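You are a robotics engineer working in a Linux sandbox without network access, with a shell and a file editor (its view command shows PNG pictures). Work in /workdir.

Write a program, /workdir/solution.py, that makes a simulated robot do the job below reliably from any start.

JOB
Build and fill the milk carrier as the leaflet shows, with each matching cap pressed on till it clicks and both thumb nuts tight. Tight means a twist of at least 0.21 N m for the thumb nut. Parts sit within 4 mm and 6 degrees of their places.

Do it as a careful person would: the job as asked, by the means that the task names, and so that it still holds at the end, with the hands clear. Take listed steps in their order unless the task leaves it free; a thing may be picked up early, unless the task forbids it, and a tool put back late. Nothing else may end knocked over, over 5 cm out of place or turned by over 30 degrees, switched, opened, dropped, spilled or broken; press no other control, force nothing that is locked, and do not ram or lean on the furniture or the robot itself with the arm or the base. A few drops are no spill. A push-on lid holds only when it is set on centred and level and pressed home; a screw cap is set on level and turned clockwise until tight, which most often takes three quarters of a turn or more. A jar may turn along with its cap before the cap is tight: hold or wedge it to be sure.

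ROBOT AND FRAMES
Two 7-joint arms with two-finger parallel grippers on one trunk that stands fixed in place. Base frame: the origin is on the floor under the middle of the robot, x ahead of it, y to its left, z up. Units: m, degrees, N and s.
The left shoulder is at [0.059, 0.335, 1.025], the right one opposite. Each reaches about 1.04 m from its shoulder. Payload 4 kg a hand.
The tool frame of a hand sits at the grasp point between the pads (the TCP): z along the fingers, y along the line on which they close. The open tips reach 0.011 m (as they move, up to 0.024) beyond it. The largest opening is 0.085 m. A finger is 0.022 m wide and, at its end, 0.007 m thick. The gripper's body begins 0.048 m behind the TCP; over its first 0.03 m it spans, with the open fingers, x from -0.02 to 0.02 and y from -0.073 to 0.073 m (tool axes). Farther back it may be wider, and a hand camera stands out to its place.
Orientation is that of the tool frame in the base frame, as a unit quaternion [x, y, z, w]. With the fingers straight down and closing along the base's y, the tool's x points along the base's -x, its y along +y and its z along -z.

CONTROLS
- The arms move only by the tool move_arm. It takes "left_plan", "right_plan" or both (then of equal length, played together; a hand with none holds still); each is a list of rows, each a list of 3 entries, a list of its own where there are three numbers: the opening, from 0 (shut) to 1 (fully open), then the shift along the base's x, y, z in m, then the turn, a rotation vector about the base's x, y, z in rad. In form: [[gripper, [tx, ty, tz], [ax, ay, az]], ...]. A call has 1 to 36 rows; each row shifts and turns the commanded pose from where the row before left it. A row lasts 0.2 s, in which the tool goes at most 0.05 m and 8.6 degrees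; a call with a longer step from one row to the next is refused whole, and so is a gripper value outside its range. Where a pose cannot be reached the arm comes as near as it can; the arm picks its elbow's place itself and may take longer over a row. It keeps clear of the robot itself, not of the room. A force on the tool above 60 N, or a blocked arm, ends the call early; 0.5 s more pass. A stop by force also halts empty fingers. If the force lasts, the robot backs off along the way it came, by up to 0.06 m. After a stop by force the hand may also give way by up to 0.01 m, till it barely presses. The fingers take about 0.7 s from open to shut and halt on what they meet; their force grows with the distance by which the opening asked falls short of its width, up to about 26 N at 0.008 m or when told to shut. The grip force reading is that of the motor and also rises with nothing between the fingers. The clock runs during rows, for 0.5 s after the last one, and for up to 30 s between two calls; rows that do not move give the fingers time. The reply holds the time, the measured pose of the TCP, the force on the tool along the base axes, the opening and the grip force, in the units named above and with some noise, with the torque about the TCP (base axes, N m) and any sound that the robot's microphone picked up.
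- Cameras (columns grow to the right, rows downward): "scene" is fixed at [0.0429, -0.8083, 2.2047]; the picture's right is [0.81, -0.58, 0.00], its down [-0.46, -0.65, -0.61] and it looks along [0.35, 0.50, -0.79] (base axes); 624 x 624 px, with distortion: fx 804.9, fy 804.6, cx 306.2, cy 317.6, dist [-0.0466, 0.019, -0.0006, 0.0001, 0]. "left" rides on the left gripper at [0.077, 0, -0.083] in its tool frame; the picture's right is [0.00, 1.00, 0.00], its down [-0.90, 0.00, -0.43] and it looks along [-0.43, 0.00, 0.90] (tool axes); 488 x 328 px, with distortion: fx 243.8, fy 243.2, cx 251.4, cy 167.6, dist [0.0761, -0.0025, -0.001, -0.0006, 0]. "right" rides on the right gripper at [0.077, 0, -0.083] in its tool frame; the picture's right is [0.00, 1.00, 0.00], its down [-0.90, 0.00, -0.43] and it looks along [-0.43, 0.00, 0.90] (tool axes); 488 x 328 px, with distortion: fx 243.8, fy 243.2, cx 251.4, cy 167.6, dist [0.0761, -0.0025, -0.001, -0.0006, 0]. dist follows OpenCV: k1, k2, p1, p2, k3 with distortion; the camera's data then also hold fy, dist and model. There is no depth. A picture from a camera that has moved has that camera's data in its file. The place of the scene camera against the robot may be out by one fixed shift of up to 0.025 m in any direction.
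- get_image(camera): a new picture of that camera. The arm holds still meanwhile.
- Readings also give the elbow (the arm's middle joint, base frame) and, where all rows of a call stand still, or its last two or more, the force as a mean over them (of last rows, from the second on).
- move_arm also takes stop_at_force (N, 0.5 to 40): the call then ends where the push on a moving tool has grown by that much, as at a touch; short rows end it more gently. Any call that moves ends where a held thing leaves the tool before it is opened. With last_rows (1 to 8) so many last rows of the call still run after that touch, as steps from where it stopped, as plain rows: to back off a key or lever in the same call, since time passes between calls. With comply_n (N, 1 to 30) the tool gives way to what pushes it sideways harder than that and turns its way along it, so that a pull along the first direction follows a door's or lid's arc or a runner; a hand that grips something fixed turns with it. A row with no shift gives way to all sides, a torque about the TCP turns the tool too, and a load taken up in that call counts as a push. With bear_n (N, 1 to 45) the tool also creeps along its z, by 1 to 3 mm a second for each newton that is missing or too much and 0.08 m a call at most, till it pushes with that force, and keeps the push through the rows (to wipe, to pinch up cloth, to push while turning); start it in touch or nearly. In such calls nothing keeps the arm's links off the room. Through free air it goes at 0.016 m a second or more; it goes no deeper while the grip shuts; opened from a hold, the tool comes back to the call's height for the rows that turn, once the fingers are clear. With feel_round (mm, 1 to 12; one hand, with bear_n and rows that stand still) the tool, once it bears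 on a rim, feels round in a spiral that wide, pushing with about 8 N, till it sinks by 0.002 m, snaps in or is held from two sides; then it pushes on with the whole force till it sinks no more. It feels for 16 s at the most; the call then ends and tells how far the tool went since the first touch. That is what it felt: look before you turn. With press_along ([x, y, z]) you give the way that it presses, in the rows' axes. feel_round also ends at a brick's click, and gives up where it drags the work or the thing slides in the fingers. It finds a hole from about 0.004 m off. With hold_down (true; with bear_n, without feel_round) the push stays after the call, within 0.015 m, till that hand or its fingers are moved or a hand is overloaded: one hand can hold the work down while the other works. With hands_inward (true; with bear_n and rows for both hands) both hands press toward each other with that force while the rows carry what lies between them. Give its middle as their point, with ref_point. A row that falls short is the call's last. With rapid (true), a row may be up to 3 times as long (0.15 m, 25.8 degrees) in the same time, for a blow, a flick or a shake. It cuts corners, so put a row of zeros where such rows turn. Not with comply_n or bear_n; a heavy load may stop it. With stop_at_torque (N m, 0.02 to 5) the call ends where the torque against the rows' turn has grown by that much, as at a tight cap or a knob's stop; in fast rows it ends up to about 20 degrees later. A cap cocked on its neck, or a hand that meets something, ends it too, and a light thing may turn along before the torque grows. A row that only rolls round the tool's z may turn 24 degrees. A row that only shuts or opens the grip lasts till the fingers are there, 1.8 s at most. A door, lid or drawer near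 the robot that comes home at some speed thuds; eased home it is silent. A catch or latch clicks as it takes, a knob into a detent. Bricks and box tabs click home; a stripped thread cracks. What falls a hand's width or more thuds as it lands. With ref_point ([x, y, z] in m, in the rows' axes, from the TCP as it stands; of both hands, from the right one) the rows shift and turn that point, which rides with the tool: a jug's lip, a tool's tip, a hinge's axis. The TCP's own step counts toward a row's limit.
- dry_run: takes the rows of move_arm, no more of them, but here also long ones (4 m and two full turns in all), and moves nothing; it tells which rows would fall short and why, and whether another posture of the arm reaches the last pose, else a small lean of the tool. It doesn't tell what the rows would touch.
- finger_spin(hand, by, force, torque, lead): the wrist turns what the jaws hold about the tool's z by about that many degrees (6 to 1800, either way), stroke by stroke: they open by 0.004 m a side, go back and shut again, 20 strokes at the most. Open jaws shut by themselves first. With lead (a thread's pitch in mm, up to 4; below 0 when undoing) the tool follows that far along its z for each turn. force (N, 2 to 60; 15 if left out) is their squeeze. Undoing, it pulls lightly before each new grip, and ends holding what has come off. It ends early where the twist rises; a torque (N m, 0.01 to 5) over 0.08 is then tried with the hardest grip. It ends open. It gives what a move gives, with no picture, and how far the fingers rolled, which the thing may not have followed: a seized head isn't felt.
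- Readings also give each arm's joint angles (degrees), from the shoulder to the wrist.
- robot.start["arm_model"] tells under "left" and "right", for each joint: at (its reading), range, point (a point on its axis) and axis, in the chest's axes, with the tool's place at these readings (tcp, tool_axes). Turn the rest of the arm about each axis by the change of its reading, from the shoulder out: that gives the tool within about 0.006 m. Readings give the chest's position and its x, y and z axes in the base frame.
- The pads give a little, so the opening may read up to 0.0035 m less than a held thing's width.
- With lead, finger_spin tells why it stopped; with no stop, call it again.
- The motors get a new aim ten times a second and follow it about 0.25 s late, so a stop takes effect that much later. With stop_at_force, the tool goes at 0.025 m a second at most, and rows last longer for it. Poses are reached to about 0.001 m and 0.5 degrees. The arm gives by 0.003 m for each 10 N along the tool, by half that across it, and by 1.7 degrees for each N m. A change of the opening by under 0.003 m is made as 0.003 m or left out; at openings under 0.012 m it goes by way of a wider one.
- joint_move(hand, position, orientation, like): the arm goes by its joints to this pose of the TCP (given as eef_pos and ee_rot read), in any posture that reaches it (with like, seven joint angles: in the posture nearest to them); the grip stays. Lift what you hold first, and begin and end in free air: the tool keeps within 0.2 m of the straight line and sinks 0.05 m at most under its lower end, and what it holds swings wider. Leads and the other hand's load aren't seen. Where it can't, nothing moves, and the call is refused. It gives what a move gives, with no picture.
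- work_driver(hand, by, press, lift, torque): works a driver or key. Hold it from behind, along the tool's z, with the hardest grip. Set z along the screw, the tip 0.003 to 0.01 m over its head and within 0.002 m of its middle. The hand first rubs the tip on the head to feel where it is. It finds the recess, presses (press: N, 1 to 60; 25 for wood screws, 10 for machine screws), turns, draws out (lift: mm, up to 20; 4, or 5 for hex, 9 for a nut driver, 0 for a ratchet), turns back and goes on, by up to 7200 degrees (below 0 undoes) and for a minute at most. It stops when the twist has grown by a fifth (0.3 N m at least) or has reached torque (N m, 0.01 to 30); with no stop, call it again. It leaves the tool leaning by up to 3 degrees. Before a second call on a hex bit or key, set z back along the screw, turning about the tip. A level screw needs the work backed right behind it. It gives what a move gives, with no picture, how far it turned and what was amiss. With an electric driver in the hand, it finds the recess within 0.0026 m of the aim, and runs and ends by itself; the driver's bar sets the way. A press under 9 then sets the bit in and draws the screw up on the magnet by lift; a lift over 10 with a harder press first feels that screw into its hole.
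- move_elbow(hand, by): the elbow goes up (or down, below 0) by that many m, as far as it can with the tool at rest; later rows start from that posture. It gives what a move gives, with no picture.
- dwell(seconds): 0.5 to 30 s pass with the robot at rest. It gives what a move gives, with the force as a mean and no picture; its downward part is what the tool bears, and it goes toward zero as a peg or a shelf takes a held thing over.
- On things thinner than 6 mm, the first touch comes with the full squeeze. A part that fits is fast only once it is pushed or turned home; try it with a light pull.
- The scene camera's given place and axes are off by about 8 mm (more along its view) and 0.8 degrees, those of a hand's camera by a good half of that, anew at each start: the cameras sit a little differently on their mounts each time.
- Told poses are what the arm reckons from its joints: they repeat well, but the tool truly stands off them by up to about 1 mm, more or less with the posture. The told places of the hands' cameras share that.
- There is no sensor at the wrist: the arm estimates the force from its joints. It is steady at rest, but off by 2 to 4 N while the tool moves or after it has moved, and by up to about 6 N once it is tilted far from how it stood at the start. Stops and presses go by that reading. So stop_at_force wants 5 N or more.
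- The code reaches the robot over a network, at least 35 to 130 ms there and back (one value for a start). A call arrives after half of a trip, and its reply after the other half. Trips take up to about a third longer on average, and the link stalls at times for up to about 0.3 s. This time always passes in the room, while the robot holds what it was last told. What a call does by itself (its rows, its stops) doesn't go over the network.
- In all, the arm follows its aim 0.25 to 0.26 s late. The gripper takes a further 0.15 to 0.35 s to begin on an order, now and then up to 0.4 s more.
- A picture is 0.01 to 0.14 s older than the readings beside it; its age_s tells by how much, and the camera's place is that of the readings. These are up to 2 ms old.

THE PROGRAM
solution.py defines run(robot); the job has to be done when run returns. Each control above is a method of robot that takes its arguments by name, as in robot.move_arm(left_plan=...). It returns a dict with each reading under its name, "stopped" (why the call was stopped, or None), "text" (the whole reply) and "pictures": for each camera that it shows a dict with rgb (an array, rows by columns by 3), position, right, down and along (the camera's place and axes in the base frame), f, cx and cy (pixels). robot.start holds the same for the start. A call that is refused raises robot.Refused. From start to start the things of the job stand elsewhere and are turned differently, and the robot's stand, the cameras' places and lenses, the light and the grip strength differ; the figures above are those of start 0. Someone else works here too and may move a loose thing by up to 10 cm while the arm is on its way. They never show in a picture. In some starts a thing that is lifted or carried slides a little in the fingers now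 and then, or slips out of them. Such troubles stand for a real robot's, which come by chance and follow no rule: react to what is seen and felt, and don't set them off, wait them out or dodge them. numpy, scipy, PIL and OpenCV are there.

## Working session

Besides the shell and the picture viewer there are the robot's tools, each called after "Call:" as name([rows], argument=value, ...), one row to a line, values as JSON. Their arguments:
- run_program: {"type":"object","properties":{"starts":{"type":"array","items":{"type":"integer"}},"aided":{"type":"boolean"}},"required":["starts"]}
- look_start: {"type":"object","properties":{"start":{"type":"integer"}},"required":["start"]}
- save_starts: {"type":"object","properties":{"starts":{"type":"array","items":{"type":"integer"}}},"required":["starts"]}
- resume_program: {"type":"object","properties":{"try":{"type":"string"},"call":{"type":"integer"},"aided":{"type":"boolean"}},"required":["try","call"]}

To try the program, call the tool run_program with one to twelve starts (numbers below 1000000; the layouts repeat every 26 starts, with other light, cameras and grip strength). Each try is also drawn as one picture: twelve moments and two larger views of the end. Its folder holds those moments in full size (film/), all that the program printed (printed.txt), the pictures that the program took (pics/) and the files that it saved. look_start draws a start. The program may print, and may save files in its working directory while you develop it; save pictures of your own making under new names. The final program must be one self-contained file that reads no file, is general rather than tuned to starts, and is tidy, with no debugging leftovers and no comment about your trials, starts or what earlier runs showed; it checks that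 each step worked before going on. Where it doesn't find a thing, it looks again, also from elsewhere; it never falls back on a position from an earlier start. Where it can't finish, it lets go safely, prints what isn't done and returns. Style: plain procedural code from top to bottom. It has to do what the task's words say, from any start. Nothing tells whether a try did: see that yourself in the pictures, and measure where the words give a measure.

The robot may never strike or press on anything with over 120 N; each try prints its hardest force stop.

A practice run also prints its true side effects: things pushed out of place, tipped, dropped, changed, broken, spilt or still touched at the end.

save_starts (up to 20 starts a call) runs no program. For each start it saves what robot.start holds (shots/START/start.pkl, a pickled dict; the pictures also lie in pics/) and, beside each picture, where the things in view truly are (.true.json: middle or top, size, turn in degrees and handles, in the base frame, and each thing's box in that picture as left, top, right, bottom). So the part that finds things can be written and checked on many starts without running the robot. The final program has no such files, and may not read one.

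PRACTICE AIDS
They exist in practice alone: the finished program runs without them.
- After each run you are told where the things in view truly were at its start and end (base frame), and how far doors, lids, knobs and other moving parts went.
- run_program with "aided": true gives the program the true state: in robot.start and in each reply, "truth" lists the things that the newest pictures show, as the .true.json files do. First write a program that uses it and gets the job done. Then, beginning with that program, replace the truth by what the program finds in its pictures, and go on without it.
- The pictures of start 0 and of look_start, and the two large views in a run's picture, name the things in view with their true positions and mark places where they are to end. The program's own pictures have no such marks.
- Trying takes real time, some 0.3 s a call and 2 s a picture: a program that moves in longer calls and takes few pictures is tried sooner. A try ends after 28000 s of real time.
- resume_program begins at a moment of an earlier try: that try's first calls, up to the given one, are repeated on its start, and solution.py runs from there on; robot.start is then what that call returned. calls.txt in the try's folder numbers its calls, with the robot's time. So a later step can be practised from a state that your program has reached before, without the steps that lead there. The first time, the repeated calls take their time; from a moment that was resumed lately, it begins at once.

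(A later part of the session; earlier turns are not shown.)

Call:
run_program(starts=[105,106,107,108,109,110,111,112,116,119,123,126])

```text
start 105: the program ran to its end; ended at 1487 s after 609 calls; force stops 0; side effects: none; picture: runs/033_start105/film.png
truly, at the start (base frame, m): carrier floor middle [0.714, -0.01, 0.844], turned -94.0 degrees; end board middle [0.765, 0.395, 0.835], turned -95.0 degrees; side board middle [0.757, 0.304, 0.78], turned -5.0 degrees; short divider middle [0.749, 0.198, 0.775], turned -95.0 degrees; freezer block middle [0.537, 0.012, 0.792], turned -137.0 degrees; end board middle [0.761, 0.347, 0.835], turned -95.0 degrees; side board middle [0.755, 0.27, 0.78], turned -5.0 degrees; short divider middle [0.746, 0.167, 0.775], turned -95.0 degrees; freezer block middle [0.756, -0.21, 0.792], turned 126.0 degrees; long divider middle [0.752, 0.234, 0.775], turned -5.0 degrees; handle bar middle [0.861, -0.057, 0.748], turned -92.0 degrees; plain milk bottle middle [0.632, -0.219, 0.81], turned -82.0 degrees; cacao milk bottle middle [0.566, -0.312, 0.81], turned 36.0 degrees; cacao milk bottle middle [0.806, -0.325, 0.81], turned -79.0 degrees; plain milk bottle middle [0.644, -0.402, 0.81], turned -4.0 degrees; thumb nut middle [0.569, 0.09, 0.748], turned -23.0 degrees
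truly, at the end (base frame, m): carrier floor middle [0.606, 0.001, 0.844], turned -87.0 degrees; end board middle [0.602, 0.089, 0.833], turned 92.0 degrees; side board middle [0.537, -0.002, 0.792], turned -88.0 degrees; short divider middle [0.607, -0.017, 0.787], turned -88.0 degrees; freezer block middle [0.57, 0.0, 0.809], turned -87.0 degrees; end board middle [0.61, -0.087, 0.833], turned -87.0 degrees; side board middle [0.675, 0.004, 0.792], turned -87.0 degrees; short divider middle [0.605, 0.019, 0.787], turned -88.0 degrees; freezer block middle [0.641, 0.003, 0.809], turned 92.0 degrees; handle bar middle [0.606, 0.001, 0.924], turned -87.0 degrees; plain milk bottle middle [0.569, 0.05, 0.827], turned -36.0 degrees; cacao milk bottle middle [0.573, -0.052, 0.827], turned 129.0 degrees; cacao milk bottle middle [0.64, 0.053, 0.827], turned -2.0 degrees; thumb nut middle [0.601, 0.109, 0.94], turned -120.0 degrees; thumb nut middle [0.611, -0.107, 0.94], turned -145.0 degrees; green cap middle [0.569, 0.05, 0.893], turned -10.0 degrees
WD 466
[609] [123] 131 wall 0.11

start 106: the program ran to its end; ended at 1458 s after 610 calls; force stops 0; side effects: none; picture: runs/033_start106/film.png
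truly, at the start (base frame, m): carrier floor middle [0.709, -0.08, 0.844], turned -89.0 degrees; end board middle [0.696, 0.335, 0.835], turned -88.0 degrees; side board middle [0.699, 0.244, 0.78], turned 2.0 degrees; short divider middle [0.703, 0.139, 0.775], turned -88.0 degrees; freezer block middle [0.574, -0.255, 0.792], turned 35.0 degrees; end board middle [0.698, 0.287, 0.835], turned -88.0 degrees; side board middle [0.701, 0.21, 0.78], turned 2.0 degrees; short divider middle [0.704, 0.107, 0.775], turned -88.0 degrees; freezer block middle [0.683, -0.357, 0.792], turned 18.0 degrees; long divider middle [0.702, 0.175, 0.775], turned 2.0 degrees; handle bar middle [0.882, -0.102, 0.748], turned -93.0 degrees; plain milk bottle middle [0.77, -0.306, 0.81], turned -171.0 degrees; cacao milk bottle middle [0.675, -0.448, 0.81], turned 50.0 degrees; cacao milk bottle middle [0.574, -0.391, 0.81], turned -102.0 degrees; plain milk bottle middle [0.559, -0.495, 0.81], turned 145.0 degrees; thumb nut middle [0.503, -0.208, 0.748], turned 30.0 degrees
truly, at the end (base frame, m): carrier floor middle [0.605, -0.065, 0.844], turned -86.0 degrees; end board middle [0.611, -0.153, 0.833], turned -86.0 degrees; side board middle [0.673, -0.06, 0.792], turned -86.0 degrees; short divider middle [0.606, -0.084, 0.787], turned -86.0 degrees; freezer block middle [0.64, -0.062, 0.809], turned 94.0 degrees; end board middle [0.599, 0.023, 0.833], turned 94.0 degrees; side board middle [0.536, -0.07, 0.792], turned -86.0 degrees; short divider middle [0.603, -0.048, 0.787], turned -85.0 degrees; freezer block middle [0.57, -0.068, 0.809], turned 94.0 degrees; long divider middle [0.605, -0.066, 0.787], turned -86.0 degrees; handle bar middle [0.604, -0.066, 0.924],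 turned -86.0 degrees; plain milk bottle middle [0.644, -0.114, 0.827], turned -94.0 degrees; cacao milk bottle middle [0.573, -0.119, 0.827], turned 159.0 degrees; cacao milk bottle middle [0.636, -0.013, 0.827], turned -7.0 degrees; plain milk bottle middle [0.566, -0.018, 0.827], turned -138.0 degrees; thumb nut middle [0.597, 0.042, 0.94], turned -49.0 degrees
FA bar 1 131
[610] [125] 134 wall 0.14

start 107: the program ran to its end; ended at 783 s after 509 calls; force stops 0; side effects: none; picture: runs/033_start107/film.png
truly, at the start (base frame, m): carrier floor middle [0.718, -0.091, 0.844], turned -86.0 degrees; end board middle [0.705, 0.333, 0.835], turned -102.0 degrees; side board middle [0.687, 0.244, 0.78], turned -12.0 degrees; short divider middle [0.665, 0.14, 0.775], turned -102.0 degrees; freezer block middle [0.679, -0.439, 0.792], turned 2.0 degrees; end board middle [0.695, 0.286, 0.835], turned -102.0 degrees; side board middle [0.68, 0.211, 0.78], turned -12.0 degrees; short divider middle [0.659, 0.109, 0.775], turned -102.0 degrees; freezer block middle [0.517, -0.092, 0.792], turned -112.0 degrees; long divider middle [0.672, 0.176, 0.775], turned -12.0 degrees; handle bar middle [0.854, -0.038, 0.748], turned -97.0 degrees; plain milk bottle middle [0.627, -0.284, 0.81], turned 5.0 degrees; cacao milk bottle middle [0.77, -0.391, 0.81], turned -37.0 degrees; cacao milk bottle middle [0.582, -0.395, 0.81], turned 68.0 degrees; plain milk bottle middle [0.521, -0.486, 0.81], turned -41.0 degrees; thumb nut middle [0.582, -0.119, 0.748], turned 149.0 degrees
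truly, at the end (base frame, m): carrier floor middle [0.603, -0.07, 0.844], turned -86.0 degrees; end board middle [0.614, -0.06, 0.765], turned -90.0 degrees; side board middle [0.687, 0.244, 0.78], turned -12.0 degrees; short divider middle [0.665, 0.14, 0.775], turned -102.0 degrees; freezer block middle [0.679, -0.439, 0.792], turned 2.0 degrees; end board middle [0.609, -0.158, 0.833], turned -86.0 degrees; side board middle [0.68, 0.211, 0.78], turned -12.0 degrees; short divider middle [0.743, 0.381, 0.77], turned -90.0 degrees; freezer block middle [0.684, -0.34, 0.792], turned -30.0 degrees; long divider middle [0.672, 0.176, 0.775], turned -12.0 degrees; handle bar middle [0.824, -0.031, 0.748], turned -108.0 degrees; plain milk bottle middle [0.627, -0.284, 0.81], turned 5.0 degrees; cacao milk bottle middle [0.77, -0.391, 0.81], turned -37.0 degrees; cacao milk bottle middle [0.582, -0.395, 0.81], turned 68.0 degrees; plain milk bottle middle [0.521, -0.486, 0.81], turned -41.0 degrees; thumb nut middle [0.544, -0.26, 0.748], turned 149.0 degrees
WD 287
WD 403
LF end board 2 477 0.28 tilt90 z16
TROUBLE 497 the end board could not be moved to a better place
TROUBLE 505 the end board could not be moved to a better place
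TROUBLE 506 the end board could not be moved to a better place
TROUBLE 507 the end board could not be moved to a better place
Not finished: the end board could not be moved to a better place. Not in place: 1 x end board, 1 x long divider, 2 x side board, 2 x short divider, 2 x block, 4 x bottle, 4 x cap, 1 x bar, 2 x nut. The thumb nuts are not known to be tight.
[509] [59] 144 wall 0.09

start 108: the program ran to its end; ended at 1437 s after 579 calls; force stops 0; side effects: none; picture: runs/033_start108/film.png
truly, at the start (base frame, m): carrier floor middle [0.703, -0.03, 0.844], turned -90.0 degrees; end board middle [0.712, 0.362, 0.835], turned -90.0 degrees; side board middle [0.712, 0.271, 0.78], turned 0.0 degrees; short divider middle [0.712, 0.165, 0.775], turned -90.0 degrees; freezer block middle [0.876, -0.352, 0.792], turned 8.0 degrees; end board middle [0.712, 0.314, 0.835], turned -90.0 degrees; side board middle [0.712, 0.237, 0.78], turned 0.0 degrees; short divider middle [0.712, 0.133, 0.775], turned -90.0 degrees; freezer block middle [0.548, -0.04, 0.792], turned 99.0 degrees; long divider middle [0.712, 0.201, 0.775], turned 0.0 degrees; handle bar middle [0.848, -0.032, 0.748], turned -85.0 degrees; plain milk bottle middle [0.71, -0.242, 0.81], turned 12.0 degrees; cacao milk bottle middle [0.532, -0.351, 0.81], turned -94.0 degrees; cacao milk bottle middle [0.735, -0.329, 0.81], turned 101.0 degrees; plain milk bottle middle [0.857, -0.214, 0.81], turned -87.0 degrees; thumb nut middle [0.621, -0.232, 0.748], turned -72.0 degrees
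truly, at the end (base frame, m): carrier floor middle [0.605, -0.039, 0.844], turned -87.0 degrees; end board middle [0.609, -0.127, 0.833], turned -87.0 degrees; side board middle [0.675, -0.035, 0.792], turned -87.0 degrees; short divider middle [0.606, -0.057, 0.787], turned -88.0 degrees; freezer block middle [0.57, -0.041, 0.809], turned 92.0 degrees; end board middle [0.601, 0.049, 0.833], turned 93.0 degrees; side board middle [0.537, -0.043, 0.792], turned -87.0 degrees; short divider middle [0.604, -0.021, 0.787], turned -88.0 degrees; freezer block middle [0.641, -0.037, 0.809], turned 92.0 degrees; long divider middle [0.605, -0.039, 0.787], turned -88.0 degrees; handle bar middle [0.605, -0.039, 0.924], turned -88.0 degrees; plain milk bottle middle [0.568, 0.009, 0.827], turned 58.0 degrees; cacao milk bottle middle [0.638, 0.013, 0.827], turned -15.0 degrees; cacao milk bottle middle [0.573, -0.091, 0.827], turned -166.0 degrees; plain milk bottle middle [0.642, -0.087, 0.827], turned -159.0 degrees; thumb nut middle [0.61, -0.147, 0.94], turned -69.0 degrees
[579] [118] 125 wall 0.13

start 109: the program ran to its end; ended at 1462 s after 571 calls; force stops 0; side effects: none; picture: runs/033_start109/film.png
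truly, at the start (base frame, m): carrier floor middle [0.697, 0.037, 0.844], turned -95.0 degrees; end board middle [0.75, 0.464, 0.835], turned -89.0 degrees; side board middle [0.752, 0.373, 0.78], turned 1.0 degrees; short divider middle [0.754, 0.267, 0.775], turned -89.0 degrees; freezer block middle [0.547, -0.143, 0.792], turned -133.0 degrees; end board middle [0.751, 0.416, 0.835], turned -89.0 degrees; side board middle [0.753, 0.339, 0.78], turned 1.0 degrees; short divider middle [0.755, 0.235, 0.775], turned -89.0 degrees; freezer block middle [0.793, -0.359, 0.792], turned 179.0 degrees; long divider middle [0.753, 0.303, 0.775], turned 1.0 degrees; handle bar middle [0.863, -0.011, 0.748], turned -90.0 degrees; plain milk bottle middle [0.564, -0.256, 0.81], turned 41.0 degrees; cacao milk bottle middle [0.68, -0.275, 0.81], turned 78.0 degrees; cacao milk bottle middle [0.887, -0.25, 0.81], turned -128.0 degrees; plain milk bottle middle [0.581, -0.344, 0.81], turned -75.0 degrees; thumb nut middle [0.707, -0.174, 0.748], turned -141.0 degrees
truly, at the end (base frame, m): carrier floor middle [0.604, 0.058, 0.844], turned -86.0 degrees; end board middle [0.598, 0.146, 0.833], turned 93.0 degrees; side board middle [0.535, 0.053, 0.792], turned -86.0 degrees; short divider middle [0.604, 0.039, 0.787], turned -86.0 degrees; freezer block middle [0.639, 0.06, 0.809], turned -87.0 degrees; end board middle [0.609, -0.03, 0.833], turned -86.0 degrees; side board middle [0.672, 0.062, 0.792], turned -86.0 degrees; short divider middle [0.602, 0.075, 0.787], turned -86.0 degrees; freezer block middle [0.569, 0.056, 0.809], turned 93.0 degrees; long divider middle [0.603, 0.057, 0.787], turned -86.0 degrees; handle bar middle [0.603, 0.058, 0.924], turned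 -87.0 degrees; plain milk bottle middle [0.643, 0.009, 0.827], turned 104.0 degrees; cacao milk bottle middle [0.571, 0.005, 0.827], turned 171.0 degrees; cacao milk bottle middle [0.635, 0.111, 0.827], turned -49.0 degrees; plain milk bottle middle [0.566, 0.107, 0.827], turned -13.0 degrees; thumb nut middle [0.611, -0.05, 0.94], turned -123.0 degrees
[571] [118] 128 wall 0.09

start 110: the program ran to its end; ended at 1703 s after 725 calls; force stops 0; side effects: none; picture: runs/033_start110/film.png
truly, at the start (base frame, m): carrier floor middle [0.703, -0.03, 0.844], turned -90.0 degrees; end board middle [0.686, 0.374, 0.835], turned -89.0 degrees; side board middle [0.687, 0.283, 0.78], turned 1.0 degrees; short divider middle [0.688, 0.177, 0.775], turned -89.0 degrees; freezer block middle [0.542, -0.19, 0.792], turned -37.0 degrees; end board middle [0.686, 0.326, 0.835], turned -89.0 degrees; side board middle [0.687, 0.249, 0.78], turned 1.0 degrees; short divider middle [0.688, 0.145, 0.775], turned -89.0 degrees; freezer block middle [0.764, -0.349, 0.792], turned -78.0 degrees; long divider middle [0.687, 0.213, 0.775], turned 1.0 degrees; handle bar middle [0.831, 0.114, 0.748], turned 95.0 degrees; plain milk bottle middle [0.815, -0.23, 0.81], turned -100.0 degrees; cacao milk bottle middle [0.675, -0.321, 0.81], turned -55.0 degrees; cacao milk bottle middle [0.686, -0.215, 0.81], turned -167.0 degrees; plain milk bottle middle [0.578, -0.359, 0.81], turned -159.0 degrees; thumb nut middle [0.552, -0.047, 0.748], turned 66.0 degrees
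truly, at the end (base frame, m): carrier floor middle [0.605, -0.027, 0.844], turned -86.0 degrees; end board middle [0.599, 0.06, 0.833], turned 94.0 degrees; side board middle [0.673, -0.023, 0.792], turned -86.0 degrees; freezer block middle [0.569, -0.03, 0.809], turned -86.0 degrees; end board middle [0.61, -0.115, 0.833], turned -86.0 degrees; side board middle [0.536, -0.033, 0.792], turned -86.0 degrees; short divider middle [0.603, -0.01, 0.787], turned -86.0 degrees; freezer block middle [0.64, -0.026, 0.809], turned -86.0 degrees; handle bar middle [0.604, -0.028, 0.924], turned 94.0 degrees; cacao milk bottle middle [0.572, -0.081, 0.827], turned 38.0 degrees; cacao milk bottle middle [0.637, 0.024, 0.827], turned -108.0 degrees; plain milk bottle middle [0.566, 0.021, 0.827], turned -95.0 degrees; thumb nut middle [0.597, 0.08, 0.94], turned 17.0 degrees; thumb nut middle [0.612, -0.135, 0.94], turned 89.0 degrees; green cap middle [0.566, 0.021, 0.893], turned 166.0 degrees; red cap middle [0.637, 0.024, 0.893], turned 123.0 degrees
DROP cap 3 435 z 25
LF cap 3 470 0.19 tilt180 z0
HO True 488
DROP nut 2 622 z 42
LF nut 2 640 0.26 tilt0 z0
[725] [147] 192 wall 0.05

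start 111: the program ran to its end; ended at 1510 s after 646 calls; force stops 0; side effects: none; picture: runs/033_start111/film.png
truly, at the start (base frame, m): carrier floor middle [0.709, -0.078, 0.844], turned -91.0 degrees; end board middle [0.758, 0.352, 0.835], turned -99.0 degrees; side board middle [0.743, 0.263, 0.78], turned -9.0 degrees; short divider middle [0.726, 0.158, 0.775], turned -99.0 degrees; freezer block middle [0.516, -0.104, 0.792], turned -176.0 degrees; end board middle [0.75, 0.305, 0.835], turned -99.0 degrees; side board middle [0.738, 0.229, 0.78], turned -9.0 degrees; short divider middle [0.721, 0.127, 0.775], turned -99.0 degrees; freezer block middle [0.532, -0.268, 0.792], turned -137.0 degrees; long divider middle [0.732, 0.194, 0.775], turned -9.0 degrees; handle bar middle [0.852, -0.107, 0.748], turned -84.0 degrees; plain milk bottle middle [0.699, -0.263, 0.81], turned -59.0 degrees; cacao milk bottle middle [0.605, -0.426, 0.81], turned 115.0 degrees; cacao milk bottle middle [0.612, -0.279, 0.81], turned -7.0 degrees; plain milk bottle middle [0.839, -0.285, 0.81], turned 86.0 degrees; thumb nut middle [0.577, -0.04, 0.748], turned -168.0 degrees
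truly, at the end (base frame, m): carrier floor middle [0.604, -0.042, 0.844], turned -87.0 degrees; end board middle [0.599, 0.045, 0.833], turned 93.0 degrees; side board middle [0.535, -0.047, 0.792], turned -86.0 degrees; short divider middle [0.605, -0.062, 0.787], turned -86.0 degrees; freezer block middle [0.64, -0.042, 0.809], turned 94.0 degrees; end board middle [0.61, -0.131, 0.833], turned -87.0 degrees; side board middle [0.673, -0.039, 0.792], turned -87.0 degrees; short divider middle [0.603, -0.026, 0.787], turned -87.0 degrees; freezer block middle [0.568, -0.045, 0.809], turned -86.0 degrees; long divider middle [0.604, -0.043, 0.787], turned -87.0 degrees; handle bar middle [0.604, -0.043, 0.924], turned -87.0 degrees; plain milk bottle middle [0.566, 0.005, 0.827], turned 5.0 degrees; cacao milk bottle middle [0.572, -0.096, 0.827], turned -137.0 degrees; cacao milk bottle middle [0.637, 0.009, 0.827], turned 72.0 degrees; plain milk bottle middle [0.643, -0.091, 0.827], turned 16.0 degrees; thumb nut middle [0.598, 0.066, 0.94], turned 113.0 degrees
[646] [122] 120 wall 0.07

start 112: the program ran to its end; ended at 1323 s after 484 calls; force stops 0; side effects: none; picture: runs/033_start112/film.png
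truly, at the start (base frame, m): carrier floor middle [0.405, -0.589, 0.844], turned -135.0 degrees; end board middle [0.706, -0.318, 0.835], turned -137.0 degrees; side board middle [0.639, -0.38, 0.78], turned -47.0 degrees; short divider middle [0.561, -0.451, 0.775], turned -137.0 degrees; freezer block middle [0.111, -0.663, 0.792], turned -4.0 degrees; end board middle [0.671, -0.351, 0.835], turned -137.0 degrees; side board middle [0.614, -0.403, 0.78], turned -47.0 degrees; short divider middle [0.537, -0.473, 0.775], turned -137.0 degrees; freezer block middle [0.193, -0.558, 0.792], turned 149.0 degrees; long divider middle [0.587, -0.427, 0.775], turned -47.0 degrees; handle bar middle [0.426, -0.784, 0.748], turned 44.0 degrees; plain milk bottle middle [0.072, -0.873, 0.81], turned -10.0 degrees; cacao milk bottle middle [0.038, -0.745, 0.81], turned -135.0 degrees; cacao milk bottle middle [0.27, -0.758, 0.81], turned -137.0 degrees; plain milk bottle middle [0.272, -0.932, 0.81], turned 118.0 degrees; thumb nut middle [0.358, -0.413, 0.748], turned -123.0 degrees
truly, at the end (base frame, m): carrier floor middle [0.405, -0.589, 0.844], turned -135.0 degrees; end board middle [0.468, -0.527, 0.833], turned 45.0 degrees; side board middle [0.356, -0.54, 0.792], turned 45.0 degrees; short divider middle [0.392, -0.601, 0.787], turned -135.0 degrees; freezer block middle [0.43, -0.613, 0.809], turned 46.0 degrees; end board middle [0.343, -0.651, 0.833], turned -135.0 degrees; side board middle [0.454, -0.638, 0.792], turned 45.0 degrees; short divider middle [0.417, -0.576, 0.787], turned -134.0 degrees; freezer block middle [0.381, -0.564, 0.809], turned -135.0 degrees; long divider middle [0.405, -0.589, 0.787], turned -135.0 degrees; handle bar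 middle [0.405, -0.588, 0.924], turned -135.0 degrees; plain milk bottle middle [0.416, -0.529, 0.827], turned 95.0 degrees; cacao milk bottle middle [0.345, -0.599, 0.827], turned -165.0 degrees; cacao milk bottle middle [0.465, -0.578, 0.827], turned 180.0 degrees; plain milk bottle middle [0.393, -0.648, 0.827], turned -151.0 degrees; thumb nut middle [0.482, -0.513, 0.94], turned 142.0 degrees
DROP cap 4 312 z 43
LF cap 4 327 0.17 tilt0 z0
[484] [108] 125 wall 0.2

start 116: the program ran to its end; ended at 1208 s after 424 calls; force stops 0; side effects: none; picture: runs/033_start116/film.png
truly, at the start (base frame, m): carrier floor middle [0.441, -0.624, 0.844], turned -135.0 degrees; end board middle [0.778, -0.339, 0.835], turned -131.0 degrees; side board middle [0.718, -0.408, 0.78], turned -41.0 degrees; short divider middle [0.648, -0.487, 0.775], turned -131.0 degrees; freezer block middle [0.234, -0.899, 0.792], turned -151.0 degrees; end board middle [0.746, -0.375, 0.835], turned -131.0 degrees; side board middle [0.695, -0.433, 0.78], turned -41.0 degrees; short divider middle [0.627, -0.512, 0.775], turned -131.0 degrees; freezer block middle [0.192, -0.628, 0.792], turned 6.0 degrees; long divider middle [0.672, -0.46, 0.775], turned -41.0 degrees; handle bar middle [0.557, -0.689, 0.748], turned -129.0 degrees; plain milk bottle middle [0.363, -0.475, 0.81], turned -80.0 degrees; cacao milk bottle middle [0.145, -0.732, 0.81], turned -88.0 degrees; cacao milk bottle middle [0.333, -0.808, 0.81], turned -107.0 degrees; plain milk bottle middle [0.281, -0.55, 0.81], turned 119.0 degrees; thumb nut middle [0.424, -0.433, 0.748], turned 126.0 degrees
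truly, at the end (base frame, m): carrier floor middle [0.441, -0.624, 0.844], turned -135.0 degrees; end board middle [0.503, -0.562, 0.833], turned 45.0 degrees; side board middle [0.392, -0.576, 0.792], turned 45.0 degrees; short divider middle [0.454, -0.612, 0.787], turned -135.0 degrees; freezer block middle [0.466, -0.65, 0.809], turned -135.0 degrees; end board middle [0.378, -0.687, 0.833], turned -135.0 degrees; side board middle [0.49, -0.673, 0.792], turned 45.0 degrees; short divider middle [0.428, -0.638, 0.787], turned -135.0 degrees; freezer block middle [0.416, -0.6, 0.809], turned 45.0 degrees; long divider middle [0.441, -0.625, 0.787], turned 45.0 degrees; handle bar middle [0.44, -0.625, 0.924], turned 45.0 degrees; plain milk bottle middle [0.451, -0.564, 0.827], turned -35.0 degrees; cacao milk bottle middle [0.502, -0.614, 0.827], turned -118.0 degrees; cacao milk bottle middle [0.38, -0.635, 0.827], turned -155.0 degrees; plain milk bottle middle [0.43, -0.686, 0.827], turned 179.0 degrees; thumb nut middle [0.364, -0.701, 0.94], turned 97.0 degrees
FA cap 2 271
[424] [99] 106 wall 0.2

start 119: the program ran to its end; ended at 1349 s after 513 calls; force stops 0; side effects: none; picture: runs/033_start119/film.png
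truly, at the start (base frame, m): carrier floor middle [0.624, 0.441, 0.844], turned -45.0 degrees; end board middle [0.356, 0.735, 0.835], turned -44.0 degrees; side board middle [0.421, 0.672, 0.78], turned 46.0 degrees; short divider middle [0.497, 0.598, 0.775], turned -44.0 degrees; freezer block middle [0.578, 0.31, 0.792], turned -149.0 degrees; end board middle [0.39, 0.702, 0.835], turned -44.0 degrees; side board middle [0.445, 0.648, 0.78], turned 46.0 degrees; short divider middle [0.519, 0.575, 0.775], turned -44.0 degrees; freezer block middle [0.666, 0.151, 0.792], turned -158.0 degrees; long divider middle [0.471, 0.623, 0.775], turned 46.0 degrees; handle bar middle [0.698, 0.601, 0.748], turned -49.0 degrees; plain milk bottle middle [0.743, 0.2, 0.81], turned 163.0 degrees; cacao milk bottle middle [0.937, 0.211, 0.81], turned -48.0 degrees; cacao milk bottle middle [0.782, 0.067, 0.81], turned -141.0 degrees; plain milk bottle middle [0.873, 0.394, 0.81], turned -179.0 degrees; thumb nut middle [0.692, 0.274, 0.748], turned -35.0 degrees
truly, at the end (base frame, m): carrier floor middle [0.624, 0.441, 0.844], turned -45.0 degrees; end board middle [0.562, 0.503, 0.833], turned 135.0 degrees; side board middle [0.673, 0.489, 0.792], turned -45.0 degrees; short divider middle [0.636, 0.428, 0.787], turned -45.0 degrees; freezer block middle [0.599, 0.415, 0.809], turned -45.0 degrees; end board middle [0.687, 0.379, 0.833], turned -45.0 degrees; side board middle [0.575, 0.392, 0.792], turned -45.0 degrees; short divider middle [0.611, 0.453, 0.787], turned -45.0 degrees; freezer block middle [0.65, 0.466, 0.809], turned -45.0 degrees; handle bar middle [0.625, 0.44, 0.924], turned -45.0 degrees; plain milk bottle middle [0.564, 0.451, 0.827],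 turned 132.0 degrees; cacao milk bottle middle [0.614, 0.501, 0.827], turned 74.0 degrees; cacao milk bottle middle [0.635, 0.38, 0.827], turned -141.0 degrees; thumb nut middle [0.701, 0.364, 0.94], turned -35.0 degrees; thumb nut middle [0.548, 0.517, 0.94], turned -35.0 degrees; red cap middle [0.635, 0.38, 0.893], turned -44.0 degrees
DROP bottle 3 42 z 35
LF bottle 3 63 0.19 tilt0 z0
[513] [106] 149 wall 0.14

start 123: the program ran to its end; ended at 1228 s after 464 calls; force stops 0; side effects: none; picture: runs/033_start123/film.png
truly, at the start (base frame, m): carrier floor middle [0.396, -0.601, 0.844], turned -131.0 degrees; end board middle [0.698, -0.332, 0.835], turned -135.0 degrees; side board middle [0.634, -0.397, 0.78], turned -45.0 degrees; short divider middle [0.559, -0.472, 0.775], turned -135.0 degrees; freezer block middle [0.187, -0.695, 0.792], turned 137.0 degrees; end board middle [0.664, -0.366, 0.835], turned -135.0 degrees; side board middle [0.61, -0.421, 0.78], turned -45.0 degrees; short divider middle [0.537, -0.495, 0.775], turned -135.0 degrees; freezer block middle [0.211, -0.945, 0.792], turned -120.0 degrees; long divider middle [0.585, -0.446, 0.775], turned -45.0 degrees; handle bar middle [0.525, -0.709, 0.748], turned -134.0 degrees; plain milk bottle middle [0.353, -0.812, 0.81], turned -23.0 degrees; cacao milk bottle middle [0.128, -0.624, 0.81], turned -24.0 degrees; cacao milk bottle middle [0.306, -0.927, 0.81], turned -149.0 degrees; plain milk bottle middle [0.075, -0.692, 0.81], turned 29.0 degrees; thumb nut middle [0.268, -0.723, 0.748], turned -126.0 degrees
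truly, at the end (base frame, m): carrier floor middle [0.396, -0.601, 0.844], turned -132.0 degrees; end board middle [0.455, -0.536, 0.833], turned 48.0 degrees; side board middle [0.344, -0.556, 0.792], turned 48.0 degrees; short divider middle [0.408, -0.588, 0.787], turned -132.0 degrees; freezer block middle [0.37, -0.578, 0.809], turned -131.0 degrees; end board middle [0.338, -0.667, 0.833], turned -131.0 degrees; side board middle [0.448, -0.647, 0.792], turned 48.0 degrees; short divider middle [0.384, -0.615, 0.787], turned -132.0 degrees; freezer block middle [0.423, -0.624, 0.809], turned -131.0 degrees; long divider middle [0.396, -0.601, 0.787], turned 48.0 degrees; handle bar middle [0.396, -0.601, 0.924], turned -132.0 degrees; plain milk bottle middle [0.403, -0.54, 0.827], turned 55.0 degrees; cacao milk bottle middle [0.456, -0.587, 0.827], turned -46.0 degrees; cacao milk bottle middle [0.337, -0.616, 0.827], turned 170.0 degrees; plain milk bottle middle [0.388, -0.662, 0.827], turned 93.0 degrees; thumb nut middle [0.468, -0.52, 0.94], turned 148.0 degrees
[464] [100] 102 wall 0.18

start 126: the program ran to its end; ended at 1224 s after 438 calls; force stops 0; side effects: none; picture: runs/033_start126/film.png
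truly, at the start (base frame, m): carrier floor middle [0.426, -0.626, 0.844], turned -141.0 degrees; end board middle [0.715, -0.335, 0.835], turned -134.0 degrees; side board middle [0.652, -0.4, 0.78], turned -44.0 degrees; short divider middle [0.577, -0.475, 0.775], turned -134.0 degrees; freezer block middle [0.294, -0.537, 0.792], turned 4.0 degrees; end board middle [0.682, -0.369, 0.835], turned -134.0 degrees; side board middle [0.628, -0.424, 0.78], turned -44.0 degrees; short divider middle [0.555, -0.498, 0.775], turned -134.0 degrees; freezer block middle [0.087, -0.765, 0.792], turned -104.0 degrees; long divider middle [0.603, -0.45, 0.775], turned -44.0 degrees; handle bar middle [0.63, -0.653, 0.748], turned 42.0 degrees; plain milk bottle middle [0.295, -0.93, 0.81], turned -27.0 degrees; cacao milk bottle middle [0.211, -0.676, 0.81], turned -118.0 degrees; cacao milk bottle middle [0.386, -0.869, 0.81], turned 163.0 degrees; plain milk bottle middle [0.276, -0.764, 0.81], turned -140.0 degrees; thumb nut middle [0.518, -0.761, 0.748], turned 31.0 degrees
truly, at the end (base frame, m): carrier floor middle [0.427, -0.626, 0.844], turned -141.0 degrees; end board middle [0.496, -0.57, 0.833], turned 39.0 degrees; side board middle [0.384, -0.572, 0.792], turned 39.0 degrees; short divider middle [0.441, -0.614, 0.787], turned -141.0 degrees; freezer block middle [0.405, -0.599, 0.809], turned -141.0 degrees; end board middle [0.358, -0.681, 0.833], turned -141.0 degrees; side board middle [0.47, -0.679, 0.792], turned 39.0 degrees; short divider middle [0.414, -0.637, 0.787], turned -141.0 degrees; freezer block middle [0.45, -0.653, 0.809], turned -140.0 degrees; long divider middle [0.427, -0.625, 0.787], turned 39.0 degrees; handle bar middle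 [0.427, -0.625, 0.924], turned 39.0 degrees; plain milk bottle middle [0.41, -0.684, 0.827], turned 57.0 degrees; cacao milk bottle middle [0.488, -0.622, 0.827], turned -19.0 degrees; cacao milk bottle middle [0.366, -0.629, 0.827], turned 110.0 degrees; plain milk bottle middle [0.443, -0.566, 0.827], turned -69.0 degrees; thumb nut middle [0.343, -0.694, 0.94], turned 25.0 degrees
[438] [96] 100 wall 0.2
```

```bash
cd /workdir && for d in runs/033_start*; do echo $d snaps $(grep -c "snap" $d/log.txt) tight $(grep -c "torque asked" $d/log.txt) $(grep -i -m1 "hardest" $d/printed.txt); done; cat dev/lg.sh; grep -n -v "^   " runs/033_start107/log.txt | sed -n '1,400p' | cut -c1-220 | grep -v "align\|search " | head -120
```

```text
runs/033_start105 snaps 4 tight 3
runs/033_start106 snaps 4 tight 3
runs/033_start107 snaps 0 tight 0
runs/033_start108 snaps 4 tight 3
runs/033_start109 snaps 4 tight 3
runs/033_start110 snaps 4 tight 3
runs/033_start111 snaps 4 tight 3
runs/033_start112 snaps 4 tight 3
runs/033_start116 snaps 4 tight 3
runs/033_start119 snaps 4 tight 3
runs/033_start123 snaps 4 tight 3
runs/033_start126 snaps 4 tight 3
#!/bin/bash
# lg.sh RUN FROM TO [all]: compact log between calls
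f=/workdir/runs/$1/log.txt
awk -v a=$2 -v b=$3 '{n=$1; gsub(/[^0-9]/,"",n); if ($0 ~ /^ *\[[0-9]+ t/) cur=n+0} cur>=a && cur<=b' $f | { if [ -z "$4" ]; then grep -v "^   \[" ; else cat; fi; } | sed 's/move_arm //; s/stop_at_force/saf/; s/ez1.*wall ...../ /; s/(.* hand): the force.*//; s/sig \[[^]]*\] //; s/, /,/g; s/-0\.0\b/0/g; s/\.0\b//g' | cut -c1-170
18:[23 t40 p7] mounts [[1.1, -0.3, -4.7, -1.4, 4.7, -6.8], [3.4, -2.1, -0.2, 3.9, -0.3, -8.5]]
44:[49 t104 p15] CHECKPOINT 49 survey
45:[49 t104 p15] SET ASIDE block 1
46:[49 t104 p15] plan aside block 1 ['right'] 2s
47:[49 t104 p15] TAKE block 1 right 21.6 grip [6.2, -0.0, 98.0] rot[-0.0, -165.0, -0.0] to [682.9, -339.3, 740.0] rot[-0.0, -0.0, -120.0]
54:[56 t116 p17] took True
55:[56 t116 p17] PUT DOWN [682.9, -339.3, 740.0] rot[-0.0, -0.0, -120.0]
63:[65 t135 p19] CHECKPOINT 65 aside
64:[65 t135 p19] SET ASIDE cap 3
65:[65 t135 p19] plan aside cap 3 ['left'] 3s
66:[65 t135 p19] TAKE cap 3 left 13.9 grip [-7.7, 0.0, 26.8] rot[177.3, 0.0, 31.3] to [862.8, 180.7, 740.0] rot[0.0, 0.0, -15.0]
76:[75 t155 p21] took True
77:[75 t155 p21] PUT DOWN [862.8, 180.7, 740.0] rot[0.0, 0.0, -15.0]
85:[84 t174 p23] CHECKPOINT 84 aside
86:[84 t174 p23] SET ASIDE nut 2
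87:[84 t174 p23] plan aside nut 2 ['right'] 4s
88:[84 t174 p23] TAKE nut 2 right 15.9 grip [-2.0, -0.5, 26.5] rot[-177.6, -23.4, -7.8] to [542.9, -259.4, 740.0] rot[0.0, 0.0, 0.0]
103:[99 t198 p25] took True
104:[99 t198 p25] PUT DOWN [542.9, -259.4, 740.0] rot[0.0, 0.0, 0.0]
111:[107 t211 p27] CHECKPOINT 107 aside
112:[107 t211 p27] SLIDE [602.8, -69.6, 756.0] rot[0.0, 0.0, 4.0]
140:[134 t269 p34] CHECKPOINT 134 room
141:[134 t269 p34] SEAT end board [0.0, -91.0, 0.0] rot[0.0, 0.0, 0.0]
142:[134 t269 p34] TAKE end board 1 left 21.3 grip [-39.1, 0.0, 157.7] rot[179.0, 0.0, 18.8] to [608.9, -160.6, 756.0] rot[0.0, 0.0, 3.8]
153:[144 t288 p35] took True
163:[153 t305 p36] steered [0.3, 0.6, 0.4] rot[0.3, -0.1, -0.4]
169:[158 t311 p37] steered [-0.2, 0.1, 0.4] rot[-0.1, 0.2, -0.1]
171:[159 t313 p37] part [0.4, -0.6, -0.0] rot[-0.3, 0.1, -0.3]
173:[160 t315 p37] part [2.2, -0.9, 0.0] rot[-0.1, -0.6, -0.1]
178:[164 t319 p38] CHECKPOINT 164 seated end board
179:[164 t319 p38] SEAT end board [0.0, 91.0, 0.0] rot[0.0, 0.0, 180.0]
180:[164 t319 p38] TAKE end board 2 left 20.8 grip [32.7, 0.0, 157.6] rot[179.9, 0.0, 4.7] to [596.7, 20.7, 756.0] rot[-0.0, -0.0, -176.3]
188:[171 t332 p39] took True
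195:[178 t348 p40] SLID end board 2 [8.1, -0.0, 8.0] rot[-0.0, -3.8, 0.0]
201:[182 t353 p40] steered [-0.6, -0.5, 0.3] rot[-0.2, 0.2, 0.1]
208:[188 t361 p41] steered [0.5, -0.3, 0.6] rot[-0.1, 0.3, 0.1]
210:[189 t362 p41] part [0.3, 0.3, 23.2] rot[-0.1, 0.3, 0.1]
216:[194 t366 p41] steered [-0.9, -0.5, -0.2] rot[-0.1, 0.3, 0.1]
218:[195 t368 p41] part [-1.5, 0.5, 23.2] rot[-0.1, 0.7, 0.1]
220:[196 t369 p41] steered [0.3, -0.3, -0.1] rot[-0.1, 0.0, 0.1]
222:[197 t370 p41] part [-0.5, -0.0, 22.7] rot[-0.2, 0.2, 0.1]
225:[199 t372 p41] steered [-0.1, -0.2, 0.7] rot[-0.1, 0.0, 0.1]
227:[200 t373 p41] part [-1.2, 0.0, 22.8] rot[-0.1, 0.2, 0.1]
233:[205 t377 p41] steered [0.2, 0.3, 0.7] rot[-0.1, 0.2, 0.1]
235:[206 t379 p41] part [-1.3, -0.2, 10.0] rot[-0.1, 0.4, 0.1]
237:[207 t380 p41] steered [-0.1, 0.3, 0.8] rot[-0.2, 0.4, 0.1]
239:[208 t382 p41] part [-1.4, 1.0, 9.8] rot[0.3, 0.4, 0.1]
245:[213 t386 p41] steered [-0.5, -0.1, -0.1] rot[0.1, 0.1, 0.1]
247:[214 t388 p41] part [-0.4, 1.0, 9.9] rot[0.3, 0.0, -0.0]
253:[219 t392 p41] steered [0.5, 0.0, -0.1] rot[-0.2, -0.3, -0.0]
255:[220 t393 p41] part [-1.4, -0.4, 9.6] rot[-0.2, 0.0, -0.1]
261:[225 t397 p41] steered [-0.2, 0.0, -0.1] rot[0.0, 0.4, -0.0]
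263:[226 t399 p41] part [0.8, 0.4, 10.4] rot[0.0, 0.1, -0.0]
269:[231 t403 p41] steered [-0.2, 0.3, -0.3] rot[-0.2, 0.3, -0.0]
271:[232 t405 p41] part [-2.0, 0.9, 10.0] rot[-0.1, 0.3, -0.0]
275:[235 t407 p41] steered [-0.2, 0.0, 0.5] rot[-0.1, -0.1, -0.0]
277:[236 t409 p41] part [0.2, 2.1, 9.7] rot[0.0, -0.2, -0.1]
283:[241 t413 p41] steered [-0.7, -0.8, -0.2] rot[-0.2, 0.2, 0.2]
285:[242 t414 p41] part [-1.6, -1.9, 9.8] rot[-0.1, 0.4, 0.2]
291:[247 t418 p41] steered [0.4, 0.3, 0.5] rot[0.2, -0.3, 0.3]
293:[248 t420 p41] part [-0.1, 1.5, 9.6] rot[0.4, 0.0, 0.3]
299:[253 t424 p41] steered [-1.1, -0.7, -0.2] rot[-0.2, 0.3, 0.1]
301:[254 t425 p41] part [-2.2, -0.5, 10.0] rot[-0.2, 0.5, 0.1]
307:[259 t430 p41] steered [0.3, 0.0, 0.2] rot[0.0, 0.0, -0.0]
309:[260 t431 p41] part [-2.3, -0.5, 10.0] rot[0.0, 0.6, -0.0]
314:[264 t435 p41] steered [0.1, -0.1, 0.1] rot[-0.1, 0.0, -0.0]
316:[265 t436 p41] part [-1.3, 1.1, 10.0] rot[-0.1, 0.2, -0.0]
322:[270 t440 p41] steered [0.8, -0.5, 0.1] rot[-0.3, -0.1, 0.1]
324:[271 t442 p41] part [1.5, 0.6, 10.1] rot[-0.2, 0.0, 0.1]
330:[276 t446 p41] steered [-0.9, 0.0, 0.3] rot[0.0, 0.4, 0.1]
332:[277 t447 p41] part [-3.1, 1.3, 10.8] rot[0.2, 0.5, -0.0]
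338:[282 t451 p41] steered [1.1, 0.1, -1.0] rot[-0.1, -0.1, -0.1]
340:[283 t453 p41] part [-0.4, 2.9, 9.7] rot[0.1, 0.1, -0.2]
344:[286 t456 p41] steered [0.2, 0.0, 0.2] rot[0.1, 0.0, 0.2]
346:[287 t457 p41] part [-0.8, -2.0, 10.0] rot[0.0, 0.3, 0.2]
347:[287 t457 p41] WITHDRAW
353:[293 t465 p42] SLID end board 2 [9.4, -0.0, -2.1] rot[-0.0, -3.9, 0.0]
357:[295 t468 p42] steered [-0.1, 0.0, -0.6] rot[-0.2, 0.1, 0.3]
364:[301 t474 p43] steered [-0.5, 0.6, -0.4] rot[-0.1, 0.1, -0.2]
366:[302 t476 p43] part [-1.4, 1.1, 22.7] rot[-0.1, 0.3, -0.2]
369:[304 t478 p43] steered [-0.1, -0.3, 0.1] rot[-0.1, -0.2, 0.1]
371:[305 t479 p43] part [-1.0, 1.3, 22.3] rot[0.1, 0.1, 0.3]
377:[310 t483 p43] steered [-0.2, 0.4, -0.0] rot[0.0, -0.0, 0.3]
379:[311 t485 p43] part [-0.8, 1.3, 22.1] rot[0.0, -0.0, 0.3]
385:[316 t489 p43] steered [-0.6, -0.8, -0.6] rot[0.1, 0.1, 0.3]
387:[317 t490 p43] part [-0.8, -0.1, 22.2] rot[0.2, 0.3, 0.3]
393:[322 t494 p43] steered [0.1, 0.4, 0.3] rot[0.2, -0.1, 0.1]
395:[323 t497 p43] part [-0.9, 0.8, 9.5] rot[0.3, 0.3, 0.3]
401:[328 t501 p43] steered [-0.4, -0.0, 0.6] rot[0.0, 0.3, -0.2]
403:[329 t502 p43] part [-1.5, 0.3, 9.3] rot[-0.1, 0.5, -0.2]
408:[333 t506 p43] steered [-0.4, 0.1, -0.0] rot[0.2, -0.0, 0.4]
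410:[334 t507 p43] part [0.6, 1.4, 9.2] rot[0.0, -0.0, 0.3]
414:[337 t510 p43] steered [-0.0, -0.1, 0.1] rot[0.0, -0.1, 0.1]
416:[338 t511 p43] part [-0.8, -0.8, 9.4] rot[0.0, 0.1, 0.1]
422:[343 t515 p43] steered [0.3, 0.1, 0.1] rot[0.2, -0.0, 0.0]
424:[344 t517 p43] part [0.3, 0.5, 9.3] rot[0.2, 0.1, 0.1]
430:[349 t521 p43] steered [0.6, 0.3, -0.2] rot[0.2, -0.1, 0.1]
432:[350 t522 p43] part [-1.1, 1.3, 9.4] rot[0.3, 0.2, 0.0]
438:[355 t526 p43] steered [-0.8, 0.4, 0.1] rot[0.2, 0.4, 0.0]
440:[356 t528 p43] part [0.1, 2.3, 9.4] rot[0.3, 0.2, 0.0]
444:[359 t531 p43] steered [-0.1, 0.2, 0.4] rot[0.0, 0.1, 0.0]
446:[360 t532 p43] part [-1.3, -1.4, 9.9] rot[-0.1, 0.3, 0.0]
451:[364 t535 p43] steered [-0.1, 0.1, 0.5] rot[-0.1, 0.2, 0.1]
453:[365 t537 p43] part [0.6, 1.5, 9.7] rot[0.0, 0.1, 0.0]
457:[368 t540 p43] steered [-0.0, 0.4, 0.1] rot[0.0, -0.0, -0.1]
459:[369 t541 p43] part [-1.9, -0.4, 10.0] rot[-0.1, 0.3, -0.1]
465:[374 t545 p43] steered [1.0, 0.4, 0.2] rot[-0.1, -0.4, -0.1]
467:[375 t547 p43] part [1.3, 0.1, 9.3] rot[0.0, -0.2, -0.1]
473:[380 t551 p43] steered [-0.4, 0.0, 0.3] rot[0.2, 0.1, -0.1]
475:[381 t552 p43] part [-1.4, 1.9, 9.8] rot[0.2, 0.2, -0.1]
481:[386 t556 p43] steered [1.2, 0.1, 1.0] rot[0.0, -0.4, 0.0]
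483:[387 t558 p43] part [0.8, 0.6, 9.7] rot[0.2, 0.3, 0.0]
489:[392 t562 p43] steered [-0.6, -0.0, -0.3] rot[-0.3, 0.2, 0.0]
491:[393 t564 p43] part [-2.4, 1.1, 10.3] rot[0.1, 0.5, -0.1]
497:[398 t568 p43] steered [0.0, 0.3, -0.4] rot[-0.1, -0.1, -0.1]
499:[399 t570 p43] part [0.9, 2.9, 9.3] rot[-0.2, -0.1, -0.1]
503:[402 t572 p43] steered [-0.3, 0.0, -0.2] rot[0.2, 0.1, 0.3]
505:[403 t574 p43] part [-1.3, -1.9, 9.7] rot[0.1, 0.5, 0.3]
506:[403 t574 p43] WITHDRAW
511:[407 t580 p43] PUT DOWN [703.6, 330.6, 758.0] rot[0.0, 0.0, -11.5]
```

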